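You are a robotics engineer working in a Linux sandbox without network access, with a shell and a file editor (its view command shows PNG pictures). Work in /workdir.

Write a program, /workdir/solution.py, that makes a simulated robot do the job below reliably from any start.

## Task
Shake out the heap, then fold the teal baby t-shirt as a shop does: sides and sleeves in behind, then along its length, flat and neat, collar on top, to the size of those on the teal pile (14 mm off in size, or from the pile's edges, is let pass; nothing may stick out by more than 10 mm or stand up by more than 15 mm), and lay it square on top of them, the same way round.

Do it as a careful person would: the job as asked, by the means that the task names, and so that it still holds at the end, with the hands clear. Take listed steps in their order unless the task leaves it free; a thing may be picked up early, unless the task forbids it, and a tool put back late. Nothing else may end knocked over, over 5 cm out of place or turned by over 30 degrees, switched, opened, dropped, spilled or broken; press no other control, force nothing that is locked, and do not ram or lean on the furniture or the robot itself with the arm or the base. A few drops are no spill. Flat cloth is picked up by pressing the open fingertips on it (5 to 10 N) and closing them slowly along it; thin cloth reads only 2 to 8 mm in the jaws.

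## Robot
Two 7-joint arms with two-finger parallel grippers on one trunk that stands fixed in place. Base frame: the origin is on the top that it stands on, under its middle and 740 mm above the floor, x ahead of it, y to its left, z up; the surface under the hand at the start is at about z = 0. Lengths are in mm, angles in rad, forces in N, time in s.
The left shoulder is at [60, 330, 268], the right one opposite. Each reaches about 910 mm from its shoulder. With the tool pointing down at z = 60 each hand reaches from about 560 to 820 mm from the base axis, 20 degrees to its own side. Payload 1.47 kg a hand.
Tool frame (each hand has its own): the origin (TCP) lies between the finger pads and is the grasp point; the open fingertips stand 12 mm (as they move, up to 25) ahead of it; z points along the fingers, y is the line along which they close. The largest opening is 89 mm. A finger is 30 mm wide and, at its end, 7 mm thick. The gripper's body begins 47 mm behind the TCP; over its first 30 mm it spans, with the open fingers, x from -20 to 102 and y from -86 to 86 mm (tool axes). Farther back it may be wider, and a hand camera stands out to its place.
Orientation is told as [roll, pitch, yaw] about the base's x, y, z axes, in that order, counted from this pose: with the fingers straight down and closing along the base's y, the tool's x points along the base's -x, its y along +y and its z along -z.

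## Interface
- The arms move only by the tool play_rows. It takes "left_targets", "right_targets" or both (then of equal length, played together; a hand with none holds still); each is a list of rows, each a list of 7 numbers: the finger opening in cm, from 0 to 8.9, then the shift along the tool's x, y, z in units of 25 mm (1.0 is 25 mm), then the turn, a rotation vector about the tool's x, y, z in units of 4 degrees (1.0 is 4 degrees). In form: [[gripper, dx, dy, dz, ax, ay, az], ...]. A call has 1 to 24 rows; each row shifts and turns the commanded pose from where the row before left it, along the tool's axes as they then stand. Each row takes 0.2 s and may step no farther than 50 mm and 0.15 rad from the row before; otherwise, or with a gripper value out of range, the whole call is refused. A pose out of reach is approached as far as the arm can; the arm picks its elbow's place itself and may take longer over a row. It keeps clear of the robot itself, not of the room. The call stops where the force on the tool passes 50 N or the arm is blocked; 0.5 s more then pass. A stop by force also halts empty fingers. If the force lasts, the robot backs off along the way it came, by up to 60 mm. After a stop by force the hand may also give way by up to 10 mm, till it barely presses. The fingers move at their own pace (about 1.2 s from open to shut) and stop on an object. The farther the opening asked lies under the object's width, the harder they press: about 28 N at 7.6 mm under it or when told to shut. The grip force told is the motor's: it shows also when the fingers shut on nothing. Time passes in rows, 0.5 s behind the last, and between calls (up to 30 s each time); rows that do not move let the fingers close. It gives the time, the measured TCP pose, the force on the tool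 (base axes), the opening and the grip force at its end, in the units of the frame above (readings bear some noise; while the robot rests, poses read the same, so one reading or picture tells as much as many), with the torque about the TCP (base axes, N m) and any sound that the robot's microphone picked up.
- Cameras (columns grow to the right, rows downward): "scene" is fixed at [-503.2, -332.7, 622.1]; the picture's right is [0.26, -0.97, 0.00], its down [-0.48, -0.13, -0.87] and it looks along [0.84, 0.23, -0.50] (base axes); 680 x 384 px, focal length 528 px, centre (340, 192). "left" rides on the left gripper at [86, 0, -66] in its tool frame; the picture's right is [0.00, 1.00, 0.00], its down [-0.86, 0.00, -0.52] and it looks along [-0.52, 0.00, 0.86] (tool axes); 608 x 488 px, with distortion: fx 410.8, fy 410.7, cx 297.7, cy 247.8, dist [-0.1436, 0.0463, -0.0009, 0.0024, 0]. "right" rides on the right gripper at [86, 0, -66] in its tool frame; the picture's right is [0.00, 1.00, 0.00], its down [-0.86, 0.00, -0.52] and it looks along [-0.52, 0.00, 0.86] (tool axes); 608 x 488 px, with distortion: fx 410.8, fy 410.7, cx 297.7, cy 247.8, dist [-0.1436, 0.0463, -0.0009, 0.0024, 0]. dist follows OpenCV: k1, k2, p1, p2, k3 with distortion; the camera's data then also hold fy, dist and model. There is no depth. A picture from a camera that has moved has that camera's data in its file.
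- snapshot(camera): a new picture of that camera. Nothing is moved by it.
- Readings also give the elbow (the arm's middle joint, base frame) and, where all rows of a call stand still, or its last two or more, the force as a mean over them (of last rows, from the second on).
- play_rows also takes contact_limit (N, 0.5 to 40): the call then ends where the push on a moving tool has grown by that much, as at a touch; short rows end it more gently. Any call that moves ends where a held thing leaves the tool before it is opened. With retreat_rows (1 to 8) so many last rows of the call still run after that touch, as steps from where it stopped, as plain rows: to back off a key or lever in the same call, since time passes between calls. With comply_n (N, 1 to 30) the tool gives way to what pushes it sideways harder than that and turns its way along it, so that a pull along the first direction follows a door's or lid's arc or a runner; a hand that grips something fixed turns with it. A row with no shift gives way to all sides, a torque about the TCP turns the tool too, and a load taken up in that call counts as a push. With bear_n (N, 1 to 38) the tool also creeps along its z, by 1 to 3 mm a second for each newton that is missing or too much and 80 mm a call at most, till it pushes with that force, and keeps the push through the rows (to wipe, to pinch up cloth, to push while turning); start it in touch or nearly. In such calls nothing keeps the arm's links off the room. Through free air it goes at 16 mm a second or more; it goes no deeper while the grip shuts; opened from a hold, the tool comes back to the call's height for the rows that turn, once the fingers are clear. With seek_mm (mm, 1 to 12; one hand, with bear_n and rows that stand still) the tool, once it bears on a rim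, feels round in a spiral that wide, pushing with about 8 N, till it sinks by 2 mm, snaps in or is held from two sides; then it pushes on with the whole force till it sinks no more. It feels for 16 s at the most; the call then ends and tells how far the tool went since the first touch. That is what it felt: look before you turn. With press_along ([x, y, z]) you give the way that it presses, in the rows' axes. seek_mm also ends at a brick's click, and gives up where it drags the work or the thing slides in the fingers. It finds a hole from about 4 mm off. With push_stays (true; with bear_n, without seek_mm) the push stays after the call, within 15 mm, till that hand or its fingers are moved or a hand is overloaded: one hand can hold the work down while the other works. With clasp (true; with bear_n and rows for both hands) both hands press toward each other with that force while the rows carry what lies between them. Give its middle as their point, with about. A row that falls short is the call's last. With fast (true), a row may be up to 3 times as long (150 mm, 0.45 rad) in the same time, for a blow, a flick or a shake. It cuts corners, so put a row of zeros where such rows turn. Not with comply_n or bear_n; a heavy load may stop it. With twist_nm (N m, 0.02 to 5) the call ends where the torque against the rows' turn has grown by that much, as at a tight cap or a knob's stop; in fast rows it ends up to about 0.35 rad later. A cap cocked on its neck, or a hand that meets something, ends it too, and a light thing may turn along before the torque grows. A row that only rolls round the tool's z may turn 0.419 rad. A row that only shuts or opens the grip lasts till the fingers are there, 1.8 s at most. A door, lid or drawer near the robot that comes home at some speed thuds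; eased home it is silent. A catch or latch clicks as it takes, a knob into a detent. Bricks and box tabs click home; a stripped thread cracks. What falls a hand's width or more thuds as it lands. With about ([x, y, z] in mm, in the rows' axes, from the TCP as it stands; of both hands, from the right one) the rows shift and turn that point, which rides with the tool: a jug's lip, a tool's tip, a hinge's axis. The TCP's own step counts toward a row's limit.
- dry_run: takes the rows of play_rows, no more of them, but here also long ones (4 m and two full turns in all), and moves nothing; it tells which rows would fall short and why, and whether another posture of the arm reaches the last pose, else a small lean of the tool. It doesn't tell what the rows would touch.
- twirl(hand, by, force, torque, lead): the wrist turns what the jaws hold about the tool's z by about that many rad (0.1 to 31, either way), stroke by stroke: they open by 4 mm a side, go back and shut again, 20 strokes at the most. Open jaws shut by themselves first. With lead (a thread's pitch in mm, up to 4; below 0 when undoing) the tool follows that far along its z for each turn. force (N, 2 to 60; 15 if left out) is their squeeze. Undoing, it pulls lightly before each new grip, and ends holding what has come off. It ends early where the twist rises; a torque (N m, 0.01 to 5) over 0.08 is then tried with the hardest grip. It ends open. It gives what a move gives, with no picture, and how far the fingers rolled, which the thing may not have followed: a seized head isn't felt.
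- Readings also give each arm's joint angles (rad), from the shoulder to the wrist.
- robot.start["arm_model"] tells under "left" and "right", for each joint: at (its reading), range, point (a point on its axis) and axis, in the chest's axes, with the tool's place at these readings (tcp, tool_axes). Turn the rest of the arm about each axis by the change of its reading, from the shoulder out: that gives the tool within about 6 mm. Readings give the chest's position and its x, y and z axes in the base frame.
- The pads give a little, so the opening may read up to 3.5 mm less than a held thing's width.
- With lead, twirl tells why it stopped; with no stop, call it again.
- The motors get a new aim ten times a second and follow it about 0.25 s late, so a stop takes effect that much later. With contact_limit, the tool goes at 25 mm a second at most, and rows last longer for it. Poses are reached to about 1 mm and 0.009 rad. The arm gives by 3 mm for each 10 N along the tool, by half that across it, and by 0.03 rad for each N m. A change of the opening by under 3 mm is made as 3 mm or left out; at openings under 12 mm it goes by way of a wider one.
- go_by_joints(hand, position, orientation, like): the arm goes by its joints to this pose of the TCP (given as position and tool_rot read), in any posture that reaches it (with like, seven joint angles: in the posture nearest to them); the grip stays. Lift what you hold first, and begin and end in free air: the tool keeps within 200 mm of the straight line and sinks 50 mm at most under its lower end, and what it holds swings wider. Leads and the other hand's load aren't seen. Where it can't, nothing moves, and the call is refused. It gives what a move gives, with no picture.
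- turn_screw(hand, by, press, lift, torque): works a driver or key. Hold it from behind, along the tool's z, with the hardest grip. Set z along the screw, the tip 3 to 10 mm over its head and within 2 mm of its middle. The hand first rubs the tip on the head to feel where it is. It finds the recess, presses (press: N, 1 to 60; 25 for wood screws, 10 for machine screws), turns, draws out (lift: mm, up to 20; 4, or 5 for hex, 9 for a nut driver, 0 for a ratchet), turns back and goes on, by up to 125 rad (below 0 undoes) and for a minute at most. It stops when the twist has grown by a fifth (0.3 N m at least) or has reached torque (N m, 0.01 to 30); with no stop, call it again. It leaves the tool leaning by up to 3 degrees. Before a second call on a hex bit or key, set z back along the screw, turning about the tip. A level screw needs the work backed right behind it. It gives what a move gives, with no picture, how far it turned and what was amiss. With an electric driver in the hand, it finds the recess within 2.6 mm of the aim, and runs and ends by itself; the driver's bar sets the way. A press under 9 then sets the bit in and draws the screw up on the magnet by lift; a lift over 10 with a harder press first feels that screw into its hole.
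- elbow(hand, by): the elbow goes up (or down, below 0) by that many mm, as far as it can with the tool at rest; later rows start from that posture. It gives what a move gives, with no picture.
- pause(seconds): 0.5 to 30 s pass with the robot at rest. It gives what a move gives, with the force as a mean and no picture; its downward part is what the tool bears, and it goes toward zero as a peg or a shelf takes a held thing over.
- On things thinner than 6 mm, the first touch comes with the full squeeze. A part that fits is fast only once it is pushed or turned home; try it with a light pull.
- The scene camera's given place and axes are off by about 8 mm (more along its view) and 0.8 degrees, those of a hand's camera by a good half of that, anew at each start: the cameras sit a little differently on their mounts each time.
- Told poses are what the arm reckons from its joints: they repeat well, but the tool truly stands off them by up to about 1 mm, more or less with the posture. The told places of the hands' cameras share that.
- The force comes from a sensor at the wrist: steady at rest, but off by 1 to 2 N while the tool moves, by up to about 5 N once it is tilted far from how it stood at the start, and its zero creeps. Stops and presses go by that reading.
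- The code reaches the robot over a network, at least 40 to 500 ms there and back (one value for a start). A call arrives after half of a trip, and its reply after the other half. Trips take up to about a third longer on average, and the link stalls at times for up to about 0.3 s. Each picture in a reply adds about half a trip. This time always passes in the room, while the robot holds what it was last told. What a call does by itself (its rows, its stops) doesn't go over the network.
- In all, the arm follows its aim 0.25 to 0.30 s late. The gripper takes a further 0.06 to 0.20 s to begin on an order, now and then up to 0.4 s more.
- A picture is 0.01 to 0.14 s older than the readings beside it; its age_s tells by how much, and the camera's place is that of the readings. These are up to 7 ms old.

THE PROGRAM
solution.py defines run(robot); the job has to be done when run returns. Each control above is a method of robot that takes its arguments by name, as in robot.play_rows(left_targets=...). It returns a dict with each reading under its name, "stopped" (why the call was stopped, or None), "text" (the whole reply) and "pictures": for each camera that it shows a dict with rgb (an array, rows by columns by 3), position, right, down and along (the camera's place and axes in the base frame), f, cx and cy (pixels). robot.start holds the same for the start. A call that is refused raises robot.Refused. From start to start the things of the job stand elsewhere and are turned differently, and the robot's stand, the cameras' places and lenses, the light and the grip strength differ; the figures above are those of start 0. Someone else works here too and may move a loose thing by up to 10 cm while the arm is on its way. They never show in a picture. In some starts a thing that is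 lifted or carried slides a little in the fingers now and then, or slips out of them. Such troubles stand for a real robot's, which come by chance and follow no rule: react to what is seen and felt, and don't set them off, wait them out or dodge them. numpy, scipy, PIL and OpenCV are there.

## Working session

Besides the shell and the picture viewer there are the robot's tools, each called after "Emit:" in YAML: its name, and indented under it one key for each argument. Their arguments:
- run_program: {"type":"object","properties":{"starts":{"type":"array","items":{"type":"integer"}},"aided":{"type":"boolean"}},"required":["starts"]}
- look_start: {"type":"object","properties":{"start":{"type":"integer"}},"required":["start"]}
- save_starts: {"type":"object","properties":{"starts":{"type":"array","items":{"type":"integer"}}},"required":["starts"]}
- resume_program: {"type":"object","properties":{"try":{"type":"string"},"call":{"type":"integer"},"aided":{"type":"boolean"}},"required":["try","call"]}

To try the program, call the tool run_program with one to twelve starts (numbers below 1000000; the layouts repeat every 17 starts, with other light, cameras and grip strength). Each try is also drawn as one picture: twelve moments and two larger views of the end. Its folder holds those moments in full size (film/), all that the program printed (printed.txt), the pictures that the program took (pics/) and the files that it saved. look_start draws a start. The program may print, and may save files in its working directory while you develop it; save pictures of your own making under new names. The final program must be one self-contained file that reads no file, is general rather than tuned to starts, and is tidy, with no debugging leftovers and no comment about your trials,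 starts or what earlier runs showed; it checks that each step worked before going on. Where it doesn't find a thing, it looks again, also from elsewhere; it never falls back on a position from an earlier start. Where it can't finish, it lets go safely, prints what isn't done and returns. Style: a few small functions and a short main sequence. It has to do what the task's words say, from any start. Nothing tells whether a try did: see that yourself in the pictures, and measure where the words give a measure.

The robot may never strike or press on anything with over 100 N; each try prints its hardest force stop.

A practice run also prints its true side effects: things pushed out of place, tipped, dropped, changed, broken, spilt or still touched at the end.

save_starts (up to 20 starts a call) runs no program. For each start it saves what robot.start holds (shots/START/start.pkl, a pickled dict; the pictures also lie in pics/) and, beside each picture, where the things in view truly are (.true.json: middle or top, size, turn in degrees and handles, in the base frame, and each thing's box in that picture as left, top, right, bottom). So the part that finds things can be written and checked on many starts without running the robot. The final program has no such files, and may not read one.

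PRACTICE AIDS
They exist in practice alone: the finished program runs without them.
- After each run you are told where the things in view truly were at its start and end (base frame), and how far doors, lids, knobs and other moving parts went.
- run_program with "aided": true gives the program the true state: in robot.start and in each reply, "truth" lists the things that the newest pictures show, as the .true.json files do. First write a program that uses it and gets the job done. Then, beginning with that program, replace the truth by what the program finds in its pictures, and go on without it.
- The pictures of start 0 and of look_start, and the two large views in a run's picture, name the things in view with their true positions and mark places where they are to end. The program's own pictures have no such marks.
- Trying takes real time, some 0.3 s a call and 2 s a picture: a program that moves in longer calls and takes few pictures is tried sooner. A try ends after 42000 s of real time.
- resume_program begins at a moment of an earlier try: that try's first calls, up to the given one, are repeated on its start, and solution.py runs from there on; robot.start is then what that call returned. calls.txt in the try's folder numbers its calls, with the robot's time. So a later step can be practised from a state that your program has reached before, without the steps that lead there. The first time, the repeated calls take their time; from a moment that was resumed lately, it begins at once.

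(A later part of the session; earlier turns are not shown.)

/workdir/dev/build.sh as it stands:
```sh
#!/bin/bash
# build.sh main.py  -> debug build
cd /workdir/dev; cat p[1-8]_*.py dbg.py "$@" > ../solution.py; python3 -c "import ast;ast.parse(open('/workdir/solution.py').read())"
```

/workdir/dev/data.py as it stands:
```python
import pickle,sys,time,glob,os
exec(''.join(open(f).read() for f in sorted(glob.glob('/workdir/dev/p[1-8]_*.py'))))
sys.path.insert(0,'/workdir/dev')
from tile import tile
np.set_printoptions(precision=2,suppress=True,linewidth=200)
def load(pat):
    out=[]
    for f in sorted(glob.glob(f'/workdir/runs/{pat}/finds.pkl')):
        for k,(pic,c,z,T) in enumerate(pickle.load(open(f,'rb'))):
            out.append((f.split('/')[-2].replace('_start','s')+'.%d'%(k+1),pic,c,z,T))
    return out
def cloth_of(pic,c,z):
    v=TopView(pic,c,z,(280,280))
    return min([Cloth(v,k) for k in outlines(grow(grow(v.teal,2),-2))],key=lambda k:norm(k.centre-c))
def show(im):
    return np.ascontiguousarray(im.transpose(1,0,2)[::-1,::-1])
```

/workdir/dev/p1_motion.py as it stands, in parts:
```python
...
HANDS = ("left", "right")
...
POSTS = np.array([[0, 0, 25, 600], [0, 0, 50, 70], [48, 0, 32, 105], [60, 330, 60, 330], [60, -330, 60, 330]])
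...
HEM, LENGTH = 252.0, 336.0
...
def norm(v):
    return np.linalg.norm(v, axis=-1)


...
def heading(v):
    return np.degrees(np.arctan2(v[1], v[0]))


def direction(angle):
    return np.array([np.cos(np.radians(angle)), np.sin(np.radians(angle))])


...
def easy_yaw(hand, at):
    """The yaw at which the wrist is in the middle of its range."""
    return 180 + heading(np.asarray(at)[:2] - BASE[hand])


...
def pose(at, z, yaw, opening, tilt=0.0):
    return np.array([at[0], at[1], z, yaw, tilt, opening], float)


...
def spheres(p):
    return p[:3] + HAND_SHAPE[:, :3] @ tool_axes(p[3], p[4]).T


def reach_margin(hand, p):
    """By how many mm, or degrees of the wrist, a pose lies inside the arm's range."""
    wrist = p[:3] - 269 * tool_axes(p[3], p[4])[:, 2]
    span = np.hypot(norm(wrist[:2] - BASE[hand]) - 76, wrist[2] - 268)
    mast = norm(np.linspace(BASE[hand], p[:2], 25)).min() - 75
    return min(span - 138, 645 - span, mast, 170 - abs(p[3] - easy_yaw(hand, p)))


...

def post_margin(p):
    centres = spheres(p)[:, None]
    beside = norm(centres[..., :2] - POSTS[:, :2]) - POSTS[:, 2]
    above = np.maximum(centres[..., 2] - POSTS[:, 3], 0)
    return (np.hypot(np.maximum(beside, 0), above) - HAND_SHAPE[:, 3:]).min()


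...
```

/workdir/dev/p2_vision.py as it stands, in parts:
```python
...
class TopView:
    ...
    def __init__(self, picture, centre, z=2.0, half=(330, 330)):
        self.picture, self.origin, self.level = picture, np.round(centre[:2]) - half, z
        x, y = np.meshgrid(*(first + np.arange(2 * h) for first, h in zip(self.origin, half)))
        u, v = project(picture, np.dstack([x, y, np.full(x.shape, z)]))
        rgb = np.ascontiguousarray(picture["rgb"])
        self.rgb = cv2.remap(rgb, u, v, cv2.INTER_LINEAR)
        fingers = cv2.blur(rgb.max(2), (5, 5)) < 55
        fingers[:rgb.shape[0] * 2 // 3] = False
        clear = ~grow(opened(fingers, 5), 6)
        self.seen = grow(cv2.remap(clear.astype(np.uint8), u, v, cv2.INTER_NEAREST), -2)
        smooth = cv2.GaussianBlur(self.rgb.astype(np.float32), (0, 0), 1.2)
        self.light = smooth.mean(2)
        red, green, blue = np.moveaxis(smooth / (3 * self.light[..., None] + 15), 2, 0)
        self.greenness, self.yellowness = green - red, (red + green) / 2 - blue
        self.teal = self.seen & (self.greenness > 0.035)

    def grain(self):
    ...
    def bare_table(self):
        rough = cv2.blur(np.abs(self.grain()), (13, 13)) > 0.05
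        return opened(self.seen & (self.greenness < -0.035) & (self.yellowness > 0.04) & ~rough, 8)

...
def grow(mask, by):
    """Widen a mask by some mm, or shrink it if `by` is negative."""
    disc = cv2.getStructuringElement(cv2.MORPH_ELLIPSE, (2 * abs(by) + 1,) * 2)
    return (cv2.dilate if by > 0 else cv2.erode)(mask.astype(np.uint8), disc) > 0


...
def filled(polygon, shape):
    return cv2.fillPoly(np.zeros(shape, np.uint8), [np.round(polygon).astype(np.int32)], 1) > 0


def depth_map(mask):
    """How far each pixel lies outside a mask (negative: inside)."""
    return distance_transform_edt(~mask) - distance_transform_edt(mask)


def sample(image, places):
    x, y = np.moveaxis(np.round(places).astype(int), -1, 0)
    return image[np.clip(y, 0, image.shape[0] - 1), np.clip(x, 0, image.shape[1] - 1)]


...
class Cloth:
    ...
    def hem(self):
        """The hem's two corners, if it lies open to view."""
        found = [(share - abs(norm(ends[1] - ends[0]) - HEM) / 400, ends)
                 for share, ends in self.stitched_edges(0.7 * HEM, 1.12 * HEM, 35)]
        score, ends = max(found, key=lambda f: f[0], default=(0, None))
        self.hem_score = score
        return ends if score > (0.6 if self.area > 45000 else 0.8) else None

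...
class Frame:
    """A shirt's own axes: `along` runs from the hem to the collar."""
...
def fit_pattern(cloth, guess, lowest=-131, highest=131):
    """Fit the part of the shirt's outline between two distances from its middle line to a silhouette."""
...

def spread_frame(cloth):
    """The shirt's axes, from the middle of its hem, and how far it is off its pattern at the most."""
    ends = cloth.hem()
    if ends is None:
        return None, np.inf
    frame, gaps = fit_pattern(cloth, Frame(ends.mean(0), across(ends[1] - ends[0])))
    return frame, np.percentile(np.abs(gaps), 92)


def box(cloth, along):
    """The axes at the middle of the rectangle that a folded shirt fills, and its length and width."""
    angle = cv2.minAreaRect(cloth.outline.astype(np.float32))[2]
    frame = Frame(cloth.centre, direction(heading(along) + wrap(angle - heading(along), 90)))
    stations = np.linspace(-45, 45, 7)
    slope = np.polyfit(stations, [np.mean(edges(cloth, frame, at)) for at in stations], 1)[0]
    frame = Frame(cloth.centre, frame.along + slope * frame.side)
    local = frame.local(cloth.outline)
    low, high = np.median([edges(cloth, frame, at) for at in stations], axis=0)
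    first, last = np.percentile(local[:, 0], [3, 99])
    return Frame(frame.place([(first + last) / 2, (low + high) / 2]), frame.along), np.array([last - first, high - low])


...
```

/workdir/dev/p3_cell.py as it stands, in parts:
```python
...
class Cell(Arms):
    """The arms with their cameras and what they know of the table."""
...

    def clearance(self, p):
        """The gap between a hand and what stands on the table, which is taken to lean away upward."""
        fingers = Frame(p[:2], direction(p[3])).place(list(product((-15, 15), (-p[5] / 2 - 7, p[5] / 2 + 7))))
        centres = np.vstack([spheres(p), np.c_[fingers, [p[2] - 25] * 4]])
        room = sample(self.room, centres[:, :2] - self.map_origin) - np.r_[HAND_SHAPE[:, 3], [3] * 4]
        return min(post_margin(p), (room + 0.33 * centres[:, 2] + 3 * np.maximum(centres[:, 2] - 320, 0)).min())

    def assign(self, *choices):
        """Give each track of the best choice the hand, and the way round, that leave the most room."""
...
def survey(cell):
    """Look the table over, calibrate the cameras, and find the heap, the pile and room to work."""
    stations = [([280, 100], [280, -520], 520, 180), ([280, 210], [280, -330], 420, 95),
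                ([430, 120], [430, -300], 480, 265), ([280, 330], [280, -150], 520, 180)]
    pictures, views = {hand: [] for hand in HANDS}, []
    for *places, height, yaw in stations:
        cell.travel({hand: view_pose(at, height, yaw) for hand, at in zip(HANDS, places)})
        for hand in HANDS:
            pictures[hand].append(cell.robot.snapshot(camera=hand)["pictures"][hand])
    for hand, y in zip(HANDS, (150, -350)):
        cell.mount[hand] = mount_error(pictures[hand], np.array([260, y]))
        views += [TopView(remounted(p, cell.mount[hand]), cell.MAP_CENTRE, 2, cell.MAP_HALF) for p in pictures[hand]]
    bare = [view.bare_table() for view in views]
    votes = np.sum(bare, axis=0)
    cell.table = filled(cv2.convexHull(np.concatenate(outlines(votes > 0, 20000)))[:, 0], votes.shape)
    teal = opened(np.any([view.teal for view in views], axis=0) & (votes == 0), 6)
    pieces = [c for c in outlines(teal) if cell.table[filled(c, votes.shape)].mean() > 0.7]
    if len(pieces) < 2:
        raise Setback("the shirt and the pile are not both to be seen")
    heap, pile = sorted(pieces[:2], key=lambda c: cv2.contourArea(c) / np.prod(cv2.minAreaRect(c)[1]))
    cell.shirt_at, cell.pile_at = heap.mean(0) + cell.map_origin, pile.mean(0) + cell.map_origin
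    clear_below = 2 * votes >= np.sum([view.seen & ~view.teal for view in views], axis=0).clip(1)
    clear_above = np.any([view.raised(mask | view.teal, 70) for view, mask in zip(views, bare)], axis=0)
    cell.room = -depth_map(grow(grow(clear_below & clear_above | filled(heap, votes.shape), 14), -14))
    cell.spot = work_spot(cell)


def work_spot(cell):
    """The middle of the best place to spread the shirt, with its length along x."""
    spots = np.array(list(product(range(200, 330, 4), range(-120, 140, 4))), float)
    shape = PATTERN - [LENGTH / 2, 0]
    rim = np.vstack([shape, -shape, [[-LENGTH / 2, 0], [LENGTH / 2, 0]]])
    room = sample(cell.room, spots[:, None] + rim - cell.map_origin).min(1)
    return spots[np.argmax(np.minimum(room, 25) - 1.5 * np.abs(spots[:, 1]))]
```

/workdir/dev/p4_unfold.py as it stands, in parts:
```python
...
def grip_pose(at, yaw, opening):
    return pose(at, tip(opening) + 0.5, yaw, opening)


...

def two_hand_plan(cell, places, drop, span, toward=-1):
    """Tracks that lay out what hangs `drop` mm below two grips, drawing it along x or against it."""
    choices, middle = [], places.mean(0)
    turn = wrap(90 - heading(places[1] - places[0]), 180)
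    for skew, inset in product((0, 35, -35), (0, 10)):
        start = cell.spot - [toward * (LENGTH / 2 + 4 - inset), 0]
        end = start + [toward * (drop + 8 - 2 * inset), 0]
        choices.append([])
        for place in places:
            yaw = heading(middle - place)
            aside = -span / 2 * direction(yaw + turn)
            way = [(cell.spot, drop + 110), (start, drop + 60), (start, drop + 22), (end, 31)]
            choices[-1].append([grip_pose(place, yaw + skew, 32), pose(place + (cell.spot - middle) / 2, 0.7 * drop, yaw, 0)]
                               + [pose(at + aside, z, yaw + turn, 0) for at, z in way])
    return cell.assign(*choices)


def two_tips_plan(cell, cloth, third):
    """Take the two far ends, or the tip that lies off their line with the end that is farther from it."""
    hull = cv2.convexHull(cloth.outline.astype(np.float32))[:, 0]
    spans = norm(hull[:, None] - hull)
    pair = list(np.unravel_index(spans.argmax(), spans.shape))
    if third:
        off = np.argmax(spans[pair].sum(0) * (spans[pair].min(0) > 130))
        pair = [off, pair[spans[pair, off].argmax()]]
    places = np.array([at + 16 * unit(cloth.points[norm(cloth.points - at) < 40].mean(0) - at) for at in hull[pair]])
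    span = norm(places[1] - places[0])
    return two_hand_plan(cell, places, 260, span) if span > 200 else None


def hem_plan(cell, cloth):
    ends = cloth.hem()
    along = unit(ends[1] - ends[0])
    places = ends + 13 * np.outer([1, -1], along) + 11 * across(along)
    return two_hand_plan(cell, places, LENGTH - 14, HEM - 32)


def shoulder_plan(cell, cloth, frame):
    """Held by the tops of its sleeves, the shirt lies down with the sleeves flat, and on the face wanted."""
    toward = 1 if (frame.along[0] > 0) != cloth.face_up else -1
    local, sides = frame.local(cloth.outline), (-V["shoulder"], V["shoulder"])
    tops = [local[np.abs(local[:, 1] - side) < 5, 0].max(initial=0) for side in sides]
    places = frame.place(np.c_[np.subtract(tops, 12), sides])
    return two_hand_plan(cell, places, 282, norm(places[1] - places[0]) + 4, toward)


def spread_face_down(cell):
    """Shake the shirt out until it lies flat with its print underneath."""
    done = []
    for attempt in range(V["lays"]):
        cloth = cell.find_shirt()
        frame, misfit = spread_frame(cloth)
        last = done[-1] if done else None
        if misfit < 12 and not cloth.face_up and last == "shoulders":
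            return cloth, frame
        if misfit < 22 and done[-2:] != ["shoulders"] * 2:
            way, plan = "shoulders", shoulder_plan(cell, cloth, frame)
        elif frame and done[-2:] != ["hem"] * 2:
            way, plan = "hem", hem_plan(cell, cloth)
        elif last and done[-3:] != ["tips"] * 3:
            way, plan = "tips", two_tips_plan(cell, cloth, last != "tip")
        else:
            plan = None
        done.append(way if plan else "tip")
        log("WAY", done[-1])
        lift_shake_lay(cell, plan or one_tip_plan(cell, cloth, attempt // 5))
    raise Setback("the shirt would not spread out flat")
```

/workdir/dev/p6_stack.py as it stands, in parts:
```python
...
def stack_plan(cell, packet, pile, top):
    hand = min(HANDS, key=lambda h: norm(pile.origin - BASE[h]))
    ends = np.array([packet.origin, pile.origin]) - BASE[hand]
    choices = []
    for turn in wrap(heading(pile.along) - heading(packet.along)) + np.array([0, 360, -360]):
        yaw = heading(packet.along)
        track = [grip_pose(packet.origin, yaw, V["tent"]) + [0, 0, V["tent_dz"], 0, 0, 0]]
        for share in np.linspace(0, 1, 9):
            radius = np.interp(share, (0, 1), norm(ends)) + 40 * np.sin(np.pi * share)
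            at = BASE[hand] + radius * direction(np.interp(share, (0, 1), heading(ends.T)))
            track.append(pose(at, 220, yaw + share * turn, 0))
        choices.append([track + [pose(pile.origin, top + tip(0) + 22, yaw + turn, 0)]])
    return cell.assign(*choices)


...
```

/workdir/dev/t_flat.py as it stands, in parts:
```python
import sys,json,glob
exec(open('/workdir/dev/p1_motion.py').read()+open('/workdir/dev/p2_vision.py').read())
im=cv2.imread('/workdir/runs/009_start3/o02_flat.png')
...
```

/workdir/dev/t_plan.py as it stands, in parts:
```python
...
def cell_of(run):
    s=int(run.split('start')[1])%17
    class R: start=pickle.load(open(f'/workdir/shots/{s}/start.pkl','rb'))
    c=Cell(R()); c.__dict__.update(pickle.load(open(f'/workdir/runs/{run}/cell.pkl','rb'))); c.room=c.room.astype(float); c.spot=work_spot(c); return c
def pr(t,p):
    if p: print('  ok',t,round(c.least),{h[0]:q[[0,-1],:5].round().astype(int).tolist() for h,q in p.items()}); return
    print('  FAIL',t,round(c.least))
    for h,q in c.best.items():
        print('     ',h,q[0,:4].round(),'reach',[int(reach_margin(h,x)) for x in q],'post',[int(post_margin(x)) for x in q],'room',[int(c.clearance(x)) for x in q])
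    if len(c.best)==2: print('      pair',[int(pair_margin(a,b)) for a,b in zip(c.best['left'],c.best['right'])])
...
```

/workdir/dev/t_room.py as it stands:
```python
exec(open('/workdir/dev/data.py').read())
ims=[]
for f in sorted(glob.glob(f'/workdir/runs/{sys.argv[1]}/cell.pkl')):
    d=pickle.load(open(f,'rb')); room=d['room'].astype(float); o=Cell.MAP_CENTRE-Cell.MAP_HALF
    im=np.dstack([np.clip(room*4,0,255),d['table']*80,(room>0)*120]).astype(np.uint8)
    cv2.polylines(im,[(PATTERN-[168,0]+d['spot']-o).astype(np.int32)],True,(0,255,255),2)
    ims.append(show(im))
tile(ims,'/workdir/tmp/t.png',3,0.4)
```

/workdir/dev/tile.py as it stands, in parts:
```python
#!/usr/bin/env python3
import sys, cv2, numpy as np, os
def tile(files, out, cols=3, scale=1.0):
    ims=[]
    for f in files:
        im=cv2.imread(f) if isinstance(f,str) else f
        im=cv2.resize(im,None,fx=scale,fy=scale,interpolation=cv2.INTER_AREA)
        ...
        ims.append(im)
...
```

View /workdir/tmp/t.png

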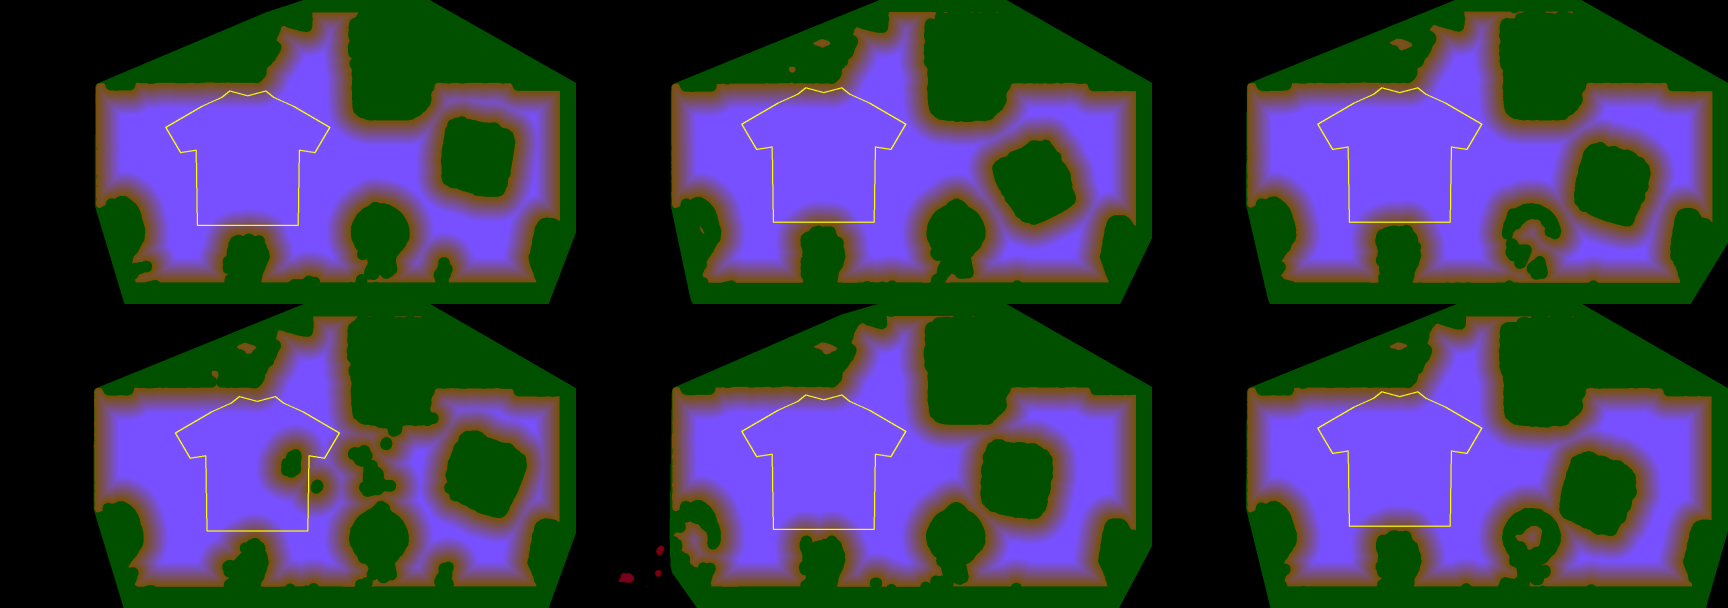

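```bash
cd /workdir; ls runs/019_start4/pics | head -12; cat > dev/t_col.py <<'E'
exec(open('/workdir/dev/data.py').read())
import json
def loadpic(f):
    j=json.load(open(f[:-4]+'.json')); p={k:(np.array(v) if isinstance(v,list) else v) for k,v in j.items()}
    p['rgb']=cv2.imread(f)[...,::-1]; return p
if __name__=='__main__':
  for s in range(17):
    S=pickle.load(open(f'/workdir/shots/{s}/start.pkl','rb'))
    for h in HANDS:
        rgb=cv2.GaussianBlur(S['pictures'][h]['rgb'].astype(np.float32),(0,0),1.5)
        l=rgb.mean(2); r,g,b=np.moveaxis(rgb/(3*l[...,None]+15),2,0); G=g-r; Y=(r+g)/2-b
        wood=(Y>0.05)&(l>60)&(G<0.02); teal=(G>0.03)&(l>40)
        print(s,h[0],'wood',np.percentile(G[wood],[5,50,95]).round(3)*100,np.percentile(Y[wood],[5,50,95]).round(3)*100,'teal',teal.sum(),(np.percentile(G[teal],[5,50,95])*100).round(1) if teal.sum()>3000 else '',(np.percentile(Y[teal],[5,50,95])*100).round(1) if teal.sum()>3000 else '')
E
python3 dev/t_col.py
```

```text
000_left.json
000_left.png
000_right.json
000_right.png
000_scene.json
000_scene.png
002_left.json
002_left.png
003_right.json
003_right.png
006_left.json
006_left.png
0 l wood [-7.  -5.6 -4.4] [ 9.  11.2 12.8] teal 55  
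0 r wood [-10.   -7.9  -6.6] [10.2 12.9 15. ] teal 11334 [ 7.5 11.8 12.2] [-5.1 -4.8  2. ]
1 l wood [-14.1  -9.1  -7.7] [ 6.1 13.5 14.8] teal 0  
1 r wood [-9.3 -7.4 -5.9] [10.1 12.8 14.8] teal 741  
2 l wood [-7.9 -6.  -5.1] [ 8.6 10.3 12.4] teal 17810 [6.2 8.8 9.5] [-4.3 -4.1 -3. ]
2 r wood [-8.4 -7.4 -5.7] [ 8.1 10.4 11.7] teal 0  
3 l wood [-10.4  -8.   -6.2] [ 6.3 13.9 16.1] teal 0  
3 r wood [-10.8  -8.7  -3.3] [ 5.7 14.4 17. ] teal 812  
4 l wood [-11.5  -8.8  -7.5] [ 6.5 14.1 16. ] teal 0  
4 r wood [-6.1 -4.3 -3.3] [ 8.6 10.6 12.7] teal 25737 [ 3.   4.  14.8] [-7.4 -3.3 -0.5]
5 l wood [-8.4 -6.7 -5.9] [ 9.3 11.2 13.2] teal 0  
5 r wood [-8.7 -6.6 -5.7] [ 9.5 11.6 14. ] teal 2625  
6 l wood [-11.8  -9.5  -5.8] [ 5.9 13.9 16. ] teal 0  
6 r wood [-8.1 -6.5 -5.3] [ 9.4 12.  13.9] teal 12404 [ 7.3 13.  13.3] [-6.3 -6.1  0.6]
7 l wood [-11.   -8.7  -7.7] [ 8.4 12.4 14.3] teal 0  
7 r wood [-10.5  -8.8  -7.4] [ 9.9 12.4 14.5] teal 1028  
8 l wood [-12.4  -8.2  -6.8] [ 5.8 12.5 14. ] teal 0  
8 r wood [-7.  -5.3 -4.2] [ 8.4 10.6 12.6] teal 4632 [ 3.1  3.5 15.7] [-6.2 -3.9  4.1]
9 l wood [-12.6 -10.   -4.4] [ 5.7 14.5 16.4] teal 0  
9 r wood [-11.   -9.   -6.3] [ 8.3 13.7 15.8] teal 4269 [ 4.6 11.1 17.3] [-4.  -3.6  9. ]
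10 l wood [-10.6  -8.   -7. ] [ 7.4 13.3 15.3] teal 0  
10 r wood [-10.1  -8.   -6.8] [10.7 13.2 15.3] teal 1838  
11 l wood [-7.1 -5.9 -4.5] [ 8.9 11.  12.3] teal 13  
11 r wood [-9.9 -8.2 -6.6] [ 9.9 12.7 14.8] teal 2965  
12 l wood [-7.1 -5.7 -4.8] [ 9.  10.9 13.1] teal 19  
12 r wood [-7.  -5.4 -4.4] [ 8.8 11.1 13.4] teal 5931 [ 3.  12.8 17.2] [-6.3 -4.2  5.5]
13 l wood [-7.8 -6.1 -5. ] [ 8.2 10.4 12.5] teal 0  
13 r wood [-8.1 -6.4 -5.3] [ 8.5 10.6 12.6] teal 2082  
14 l wood [-11.1  -8.8  -7.8] [ 8.4 13.1 15.1] teal 0  
14 r wood [-11.2  -9.   -4.4] [ 5.7 13.7 15.8] teal 836  
15 l wood [-10.2  -7.9  -6.8] [ 9.4 13.  14.9] teal 0  
15 r wood [-9.3 -7.3 -6. ] [10.2 12.8 14.8] teal 1002  
16 l wood [-8.9 -6.7 -5.4] [ 9.5 13.3 15.2] teal 0  
16 r wood [-11.2  -9.3  -3.2] [ 5.7 14.9 17.2] teal 1629  
```

```bash
cd /workdir; python3 - <<'E'
s=open('/workdir/dev/p2_vision.py').read()
s=s.replace('''        self.greenness, self.yellowness = green - red, (red + green) / 2 - blue
        self.teal = self.seen & (self.greenness > 0.035)
''','''        self.yellowness = (red + green) / 2 - blue
        wood = (green - red)[self.seen & (self.yellowness > 0.07)]
        self.greenness = green - red - (np.median(wood) if len(wood) else -0.07)
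        self.teal = self.seen & (self.greenness > 0.095)
''')
s=s.replace("(self.greenness < -0.035) & (self.yellowness > 0.04)","(self.greenness < 0.04) & (self.yellowness > 0.04)")
open('/workdir/dev/p2_vision.py','w').write(s)
s=open('/workdir/dev/p1_motion.py').read()
s=s.replace('''def post_margin(p):
    centres = spheres(p)[:, None]
    beside = norm(centres[..., :2] - POSTS[:, :2]) - POSTS[:, 2]
    above = np.maximum(centres[..., 2] - POSTS[:, 3], 0)''','''def post_margin(p, posts=POSTS):
    centres = spheres(p)[:, None]
    beside = norm(centres[..., :2] - posts[:, :2]) - posts[:, 2]
    above = np.maximum(centres[..., 2] - posts[:, 3], 0)''')
open('/workdir/dev/p1_motion.py','w').write(s)
s=open('/workdir/dev/p3_cell.py').read()
s=s.replace("        return min(post_margin(p), (room","        posts = np.vstack([POSTS, [*self.pile_at, 115, 50]])\n        return min(post_margin(p, posts), (room")
s=s.replace('''    cell.room = -depth_map(grow(grow(clear_below & clear_above | filled(heap, votes.shape), 14), -14))''','''    cloth = grow(filled(heap, votes.shape) | filled(pile, votes.shape), 12)
    cell.room = -depth_map(grow(grow(clear_below & clear_above | cloth, 14), -14))''')
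s=s.replace('''    room = sample(cell.room, spots[:, None] + rim - cell.map_origin).min(1)
''','''    places = spots[:, None] + rim
    room = np.minimum(sample(cell.room, places - cell.map_origin), norm(places - cell.pile_at) - 115).min(1)
''')
open('/workdir/dev/p3_cell.py','w').write(s)
s=open('/workdir/dev/p6_stack.py').read()
s=s.replace("radius = np.interp(share, (0, 1), norm(ends)) + 40 * np.sin(np.pi * share)","radius = np.interp(share, (0, 0.4, 0.7, 1), (norm(ends[0]), 235, 235, norm(ends[1])))")
open('/workdir/dev/p6_stack.py','w').write(s)
E
cat > dev/t_survey.py <<'E'
exec(open('/workdir/dev/data.py').read())
from t_col import loadpic
ims=[]
for run in sorted(glob.glob(f'/workdir/runs/{sys.argv[1]}')):
    s=int(run.split('start')[1])%17
    Q={h:[loadpic(f) for f in sorted(glob.glob(f'{run}/pics/*_{h}.png'))[1:5]] for h in HANDS}
    class R:
        start=pickle.load(open(f'/workdir/shots/{s}/start.pkl','rb'))
        def snapshot(self,camera): return dict(pictures={camera:Q[camera].pop(0)})
    c=Cell(R()); c.travel=lambda g:None
    survey(c); print(c.shirt_at,c.pile_at,c.spot)
    pickle.dump(dict(mount=c.mount, table=c.table, room=c.room.astype(np.float16), spot=c.spot, pile_at=c.pile_at), open(run+"/cell.pkl", "wb"))
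E
cat runs/019_start4/pics/002_left.json | head -40 | tr -d '\n '; echo; python3 dev/t_survey.py '019_*' && python3 dev/t_room.py '019_*'; python3 dev/t_plan.py | grep -A3 -E "FAIL|stack"
```

```text
{"position":[278.9,101.4,518.8],"right":[0.0046,-1.0,-0.001],"down":[-0.981,-0.0047,0.194],"along":[-0.194,0.0001,-0.981],"f":410.8,"cx":297.7,"cy":247.8,"fy":410.7,"dist":[-0.1436,0.0463,-0.0009,0.0024,0],"model":"radial","age_s":0.134}
[ 126.74 -105.97] [ 245.42 -576.12] [244.   0.]
[ 125.93 -105.04] [ 172.24 -535.36] [240.   0.]
[ 125.66 -108.2 ] [ 175.97 -530.  ] [240.   0.]
[ 123.63 -102.94] [ 212.79 -595.91] [252.   0.]
[ 126.3  -105.01] [ 200.69 -482.21] [240.   0.]
[ 124.97 -105.34] [ 162.97 -493.85] [240.   0.]
  ok stack 16 {'r': [[290, 0, 27, 180, 0], [183, -529, 86, 207, 0]]}
  ok stack 16 {'r': [[210, 0, 27, 180, 0], [183, -529, 86, 27, 0]]}
019s1.2 0 inf
  ok tip 83 {'r': [[202, -71, 25, 216, 0], [240, 185, 34, 270, 0]]}
  ok tip 21 {'l': [[203, -151, 25, 121, 0], [240, 185, 34, 90, 0]]}
--
  ok stack 16 {'r': [[290, 0, 27, 180, 0], [177, -530, 86, 163, 0]]}
  ok stack 16 {'r': [[210, 0, 27, 180, 0], [177, -530, 86, -17, 0]]}
019s3.2 0 inf
  ok tip 83 {'r': [[203, -70, 25, 214, 0], [240, 185, 34, 270, 0]]}
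  ok tip 21 {'l': [[202, -150, 25, 118, 0], [240, 185, 34, 90, 0]]}
--
  FAIL ends -7
      right [ 380. -163.   26.  265.] reach [112, 119, 122, 105, 105, 13] post [245, 177, 163, 280, 275, 54] room [68, 146, 163, 173, 160, 54]
      left [411. 162.  26. 265.] reach [59, 53, 37, 54, 54, 13] post [273, 204, 146, 278, 273, 36] room [-6, 128, 146, 105, 93, 36]
      pair [154, 154, 154, 154, 154, 125]
--
  FAIL ends -8
      right [ 393. -173.   26.  296.] reach [78, 81, 117, 101, 101, -8] post [253, 223, 147, 260, 254, 63] room [59, 118, 147, 145, 132, 63]
      left [222. 171.  26. 116.] reach [15, 85, 117, 101, 101, -8] post [104, 81, 147, 260, 254, 63] room [104, 81, 147, 115, 103, 63]
      pair [152, 152, 152, 152, 152, 128]
--
  ok stack 16 {'r': [[290, 0, 27, 180, 0], [215, -593, 86, 159, 0]]}
  ok stack 16 {'r': [[210, 0, 27, 180, 0], [215, -593, 86, -21, 0]]}
019s4.2 0 inf
  ok tip 81 {'r': [[201, -70, 25, 214, 0], [252, 185, 34, 270, 0]]}
  ok tip 30 {'l': [[201, -150, 25, 121, 0], [252, 185, 34, 90, 0]]}
```

```bash
cd /workdir; python3 - <<'E'
s=open('/workdir/dev/p3_cell.py').read()
s=s.replace('''    room = np.minimum(sample(cell.room, places - cell.map_origin), norm(places - cell.pile_at) - 115).min(1)
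''','''    posts = (norm(places[:, :, None] - cell.posts()[:, :2]) - cell.posts()[:, 2]).min(2)
    room = np.minimum(sample(cell.room, places - cell.map_origin), posts).min(1)
''')
s=s.replace("        posts = np.vstack([POSTS, [*self.pile_at, 115, 50]])\n        return min(post_margin(p, posts), (room","        return min(post_margin(p, self.posts()), (room")
s=s.replace("    def clearance(self, p):","    def posts(self):\n        return np.vstack([POSTS, [*self.pile_at, 115, 50]])\n\n    def clearance(self, p):")
s=s.replace("range(200, 330, 4)","range(200, 330, 2)")
open('/workdir/dev/p3_cell.py','w').write(s)
s=open('/workdir/dev/p4_unfold.py').read()
s=s.replace('''def two_hand_plan(cell, places, drop, span, toward=-1):
    """Tracks that lay out what hangs `drop` mm below two grips, drawing it along x or against it."""''','''def two_hand_plan(cell, places, drop, span, stop):
    """Tracks that lay out what hangs `drop` mm below two grips, ending `stop` mm along x from the work spot."""''')
s=s.replace('''    for skew, inset in product((0, 35, -35), (0, 10)):
        start = cell.spot - [toward * (LENGTH / 2 + 4 - inset), 0]
        end = start + [toward * (drop + 8 - 2 * inset), 0]
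''','''    for inset, skew in product((0, 10, 20), (0, 35, -35)):
        end = cell.spot + [stop - np.sign(stop) * inset, 0]
        start = end - [np.sign(stop) * (drop + 8 - 1.5 * inset), 0]
''')
s=s.replace("two_hand_plan(cell, places, 260, span) if","two_hand_plan(cell, places, 245, span, 130) if")
s=s.replace("two_hand_plan(cell, places, LENGTH - 14, HEM - 32)","two_hand_plan(cell, places, LENGTH - 14, HEM - 32, -158)")
s=s.replace("norm(places[1] - places[0]) + 4, toward)","norm(places[1] - places[0]) + 4, 120 * toward)")
open('/workdir/dev/p4_unfold.py','w').write(s)
E
python3 dev/t_plan.py | grep -v "^019"
```

```text
[256.   0.]
  ok stack 16 {'r': [[290, 0, 27, 180, 0], [183, -529, 86, 207, 0]]}
  ok stack 16 {'r': [[210, 0, 27, 180, 0], [183, -529, 86, 27, 0]]}
  ok tip 83 {'r': [[202, -71, 25, 216, 0], [256, 185, 34, 270, 0]]}
  ok tip 33 {'l': [[203, -151, 25, 121, 0], [256, 185, 34, 90, 0]]}
  ok ends 8 {'r': [[192, -90, 26, 260, 0], [386, -156, 31, 270, 0]], 'l': [[249, 217, 26, 80, 0], [386, 156, 31, 90, 0]]}
  ok ends 4 {'r': [[277, -116, 26, 212, 0], [386, -156, 31, 270, 0]], 'l': [[399, 172, 26, 32, 0], [386, 156, 31, 90, 0]]}
  ok ends 13 {'r': [[239, -102, 26, 267, 0], [386, -174, 31, 270, 0]], 'l': [[260, 244, 26, 87, -4], [386, 174, 31, 90, 0]]}
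  ok hem 5 {'l': [[160, 109, 26, 91, 0], [118, 110, 31, 90, 0]], 'r': [[162, -115, 26, 91, 0], [118, -110, 31, 90, 0]]}
  ok hem 5 {'l': [[124, 115, 26, 268, 0], [118, 110, 31, 270, 0]], 'r': [[117, -111, 26, 268, 0], [118, -110, 31, 270, 0]]}
0.24965882301330566
[256.   0.]
  ok stack 16 {'r': [[290, 0, 27, 180, 0], [177, -530, 86, 163, 0]]}
  ok stack 16 {'r': [[210, 0, 27, 180, 0], [177, -530, 86, -17, 0]]}
  ok tip 83 {'r': [[203, -70, 25, 214, 0], [256, 185, 34, 270, 0]]}
  ok tip 33 {'l': [[202, -150, 25, 118, 0], [256, 185, 34, 90, 0]]}
  ok ends 13 {'r': [[294, -93, 26, 282, 0], [386, -155, 31, 270, 0]], 'l': [[232, 209, 26, 102, -4], [386, 155, 31, 90, 0]]}
  FAIL ends -7
      right [ 380. -163.   26.  265.] reach [112, 119, 120, 135, 135, 107] post [245, 183, 166, 76, 67, 251] room [68, 139, 166, 76, 67, 71]
      left [411. 162.  26.  85.] reach [100, 105, 120, 135, 135, 107] post [273, 212, 166, 76, 67, 251] room [-6, 117, 166, 76, 67, 25]
      pair [94, 94, 94, 94, 94, 94]
  ok ends 10 {'r': [[349, -120, 26, 288, 0], [386, -172, 31, 270, 0]], 'l': [[244, 207, 26, 108, 0], [386, 172, 31, 90, 0]]}
  ok ends 15 {'r': [[393, -173, 26, 296, 0], [386, -192, 31, 270, 0]], 'l': [[222, 171, 26, 116, 0], [386, 192, 31, 90, 0]]}
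  ok ends 26 {'l': [[263, 204, 26, 82, 0], [386, 171, 31, 90, 0]], 'r': [[216, -134, 26, 262, 0], [386, -171, 31, 270, 0]]}
0.21558785438537598
[254.   0.]
  ok stack 16 {'r': [[290, 0, 27, 180, 0], [215, -593, 86, 159, 0]]}
  ok stack 16 {'r': [[210, 0, 27, 180, 0], [215, -593, 86, -21, 0]]}
  ok tip 81 {'r': [[201, -70, 25, 214, 0], [254, 185, 34, 270, 0]]}
  ok tip 32 {'l': [[201, -150, 25, 121, 0], [254, 185, 34, 90, 0]]}
0.05495619773864746
```

```bash
cd /workdir; cat > /tmp/a.py <<'E'
__name__='x'
exec(open('/workdir/dev/t_plan.py').read())
c=cell_of('019_start1')
name,pic,cen,z,T=load('019_start1')[5]
cl=cloth_of(pic,cen,z); hem_plan(c,cl); pr('hem',None)
name,pic,cen,z,T=load('019_start1')[7]
cl=cloth_of(pic,cen,z); print(cl.hem_score)
f,g=fit_pattern(cl,Frame([110,0],[1,0])); print(f.origin,np.percentile(np.abs(g),92))
for up in (True,False):
    cl.face_up=up; shoulder_plan(c,cl,f); pr('sh',None); print(c.best['left'][:,:4].round())
E
python3 /tmp/a.py
```

```text
  FAIL hem 5
      left [160. 109.  26.  91.] reach [30, 136, 128, 111, 111, 16] post [54, 145, 198, 326, 316, 13] room [54, 145, 198, 231, 108, 13]
      right [ 162. -115.   26.   91.] reach [16, 25, 31, 48, 48, 4] post [75, 109, 198, 315, 303, 43] room [75, 109, 198, 283, 159, 43]
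      pair [53, 53, 49, 49, 49, 49]Traceback (most recent call last):
  File "/tmp/a.py", line 7, in <module>
    cl=cloth_of(pic,cen,z); print(cl.hem_score)
                                  ^^^^^^^^^^^^
AttributeError: 'Cloth' object has no attribute 'hem_score'
```

```bash
cd /workdir; python3 - <<'E'
s=open('/workdir/dev/p1_motion.py').read()
s=s.replace("170 - abs(p[3] - easy_yaw(hand, p)))","2 * (171 - abs(p[3] - easy_yaw(hand, p))))")
open('/workdir/dev/p1_motion.py','w').write(s)
s=open('/workdir/dev/p4_unfold.py').read()
old=s[s.index("    for inset, skew in product"):s.index("    return cell.assign(*choices)\n\n\ndef two_tips")]
new='''    for inset, skew in product((0, 10, 20), (0, 15, 35, -35)):
        end = cell.spot + [stop - np.sign(stop) * inset, 0]
        start = end - [np.sign(stop) * (drop + 8 - 1.5 * inset), 0]
        way = [(cell.spot, drop + 110), (start, drop + 60), (start, drop + 22), (end, 31)]
        choices.append([])
        for place in places:
            aside = span / 2 * direction(heading(place - middle) + turn)
            yaw = heading(middle - place) - skew * np.sign(aside[1])
            choices[-1].append([grip_pose(place, yaw, 32), pose(place + (cell.spot - middle) / 2, 0.7 * drop, yaw, 0)]
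                               + [pose(at + aside, z, yaw + turn, 0) for at, z in way])
'''
s=s.replace(old,new)
open('/workdir/dev/p4_unfold.py','w').write(s)
E
sed -i 's/print(cl.hem_score)/pass/' /tmp/a.py; python3 /tmp/a.py;  python3 dev/t_plan.py | grep -v "^019" | grep -E "ends|hem"
```

```text
  FAIL hem 13
      left [160. 109.  26. 256.] reach [30, 78, 95, 124, 130, 12] post [69, 128, 196, 335, 324, 33] room [69, 128, 196, 216, 93, 33]
      right [ 162. -115.   26.  106.] reach [25, 82, 95, 124, 130, 12] post [75, 129, 196, 335, 324, 33] room [75, 129, 196, 280, 156, 33]
      pair [99, 99, 95, 95, 95, 95]
[101.83   0.02] 13.660535904231141
  FAIL sh 23
      right [ 379. -128.   26.   90.] reach [96, 84, 69, 103, 103, 22] post [250, 193, 183, 305, 298, 55] room [47, 127, 183, 171, 159, 55]
      left [381. 122.  26. 270.] reach [97, 85, 69, 103, 103, 22] post [255, 197, 183, 305, 298, 55] room [24, 146, 183, 99, 85, 55]
      pair [124, 124, 128, 128, 128, 107]
[[381. 122.  26. 270.]
 [319. 124. 197. 270.]
 [256. 127. 392. 270.]
 [426. 127. 342. 270.]
 [426. 127. 304. 270.]
 [136. 125.  32. 270.]]
  FAIL sh 21
      right [ 379. -128.   26.  105.] reach [126, 114, 99, 26, 26, 126] post [262, 212, 201, 66, 51, 260] room [49, 117, 201, 66, 51, 52]
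      left [381. 122.  26. 255.] reach [127, 115, 99, 26, 26, 126] post [267, 216, 201, 66, 51, 260] room [21, 146, 201, 66, 51, 34]
      pair [125, 125, 129, 129, 129, 129]
[[381. 122.  26. 255.]
 [319. 124. 197. 255.]
 [256. 127. 392. 255.]
 [ 86. 127. 342. 255.]
 [ 86. 127. 304. 255.]
 [376. 127.  31. 255.]]
  ok ends 8 {'r': [[192, -90, 26, 260, 0], [386, -156, 31, 270, 0]], 'l': [[249, 217, 26, 80, 0], [386, 156, 31, 90, 0]]}
  ok ends 4 {'r': [[277, -116, 26, 102, 0], [386, -156, 31, 125, 0]], 'l': [[399, 172, 26, 32, 0], [386, 156, 31, 55, 0]]}
  ok ends 13 {'r': [[239, -102, 26, 267, 0], [386, -174, 31, 270, 0]], 'l': [[260, 244, 26, 87, -4], [386, 174, 31, 90, 0]]}
  ok hem 13 {'l': [[160, 109, 26, 256, 0], [98, 110, 31, 255, 0]], 'r': [[162, -115, 26, 106, 0], [98, -110, 31, 105, 0]]}
  ok hem 13 {'l': [[124, 115, 26, 253, 0], [98, 110, 31, 255, 0]], 'r': [[117, -111, 26, 103, 0], [98, -110, 31, 105, 0]]}
  ok ends 13 {'r': [[294, -93, 26, 282, 0], [386, -155, 31, 270, 0]], 'l': [[232, 209, 26, 102, -4], [386, 155, 31, 90, 0]]}
  FAIL ends -7
  ok ends 10 {'r': [[349, -120, 26, 288, 0], [386, -172, 31, 270, 0]], 'l': [[244, 207, 26, 108, 0], [386, 172, 31, 90, 0]]}
  ok ends 15 {'r': [[393, -173, 26, 296, 0], [386, -192, 31, 270, 0]], 'l': [[222, 171, 26, 116, 0], [386, 192, 31, 90, 0]]}
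  ok ends 26 {'l': [[263, 204, 26, 82, 0], [386, 171, 31, 90, 0]], 'r': [[216, -134, 26, 262, 0], [386, -171, 31, 270, 0]]}
```

```bash
cd /workdir; python3 - <<'E'
s=open('/workdir/dev/p2_vision.py').read()
old=s[s.index("def spread_frame"):s.index("def box(")]
new='''def spread_frame(cloth):
    """The axes of a shirt that lies spread along x, from the middle of its hem, and how far it is off its pattern."""
    fits = [fit_pattern(cloth, Frame(cloth.centre - [sign * 0.53 * LENGTH, 0], [sign, 0])) for sign in (1, -1)]
    return min(((frame, np.percentile(np.abs(gaps), 92)) for frame, gaps in fits), key=lambda fit: fit[1])


'''
s=s.replace(old,new)
open('/workdir/dev/p2_vision.py','w').write(s)
s=open('/workdir/dev/p4_unfold.py').read()
s=s.replace('elif frame and done[-2:] != ["hem"] * 2:','elif cloth.hem() is not None and done[-2:] != ["hem"] * 2:')
open('/workdir/dev/p4_unfold.py','w').write(s)
E
cat > /tmp/a.py <<'E'
exec(open('/workdir/dev/data.py').read())
for name,pic,cen,z,T in load('01[89]_*'):
    cl=cloth_of(pic,cen,z); f,m=spread_frame(cl); cl.hem()
    if m<40 or cl.hem() is not None: print(name,cl.area,round(cl.hem_score,2),round(m,1),f.origin,round(heading(f.along)))
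E
python3 /tmp/a.py; dev/build.sh m3.py; python3 -m pyflakes solution.py 2>/dev/null | head
```

```text
018s0.4 77877 0.76 40.1 [420.37  22.99] 177
018s0.5 86218 0.95 7.2 [116.47 -14.37] 20
018s0.6 84497 0.94 13.8 [120.18 -19.15] 21
018s0.8 59972 0.65 71.4 [431.59 -35.05] 160
018s0.11 60581 1.0 82.9 [410.22  67.57] -173
018s0.12 89728 0.85 10.3 [87.05 17.66] 0
018s0.14 56451 0.83 46.8 [ 313.83 -151.23] 89
018s3.8 47212 0.72 56.7 [ 270.89 -198.17] 72
018s4.8 54617 0.97 80.4 [429.5 -81. ] 159
019s0.6 73691 1.0 42.7 [147.98  32.19] -7
019s0.7 76155 0.74 37.7 [399.55  -5.6 ] 179
019s1.6 69664 0.93 53.4 [423.02  -2.46] -180
019s1.7 81855 0.91 27.6 [102.29   2.38] -2
019s1.8 82868 0.23 13.5 [101.74  -0.4 ] 0
019s3.8 64330 0.26 36.5 [ 259.24 -123.05] 75
019s6.7 42410 0.85 69.9 [ 254.29 -103.23] 85
019s7.8 48004 0.82 76.5 [293.13 141.48] -75
```

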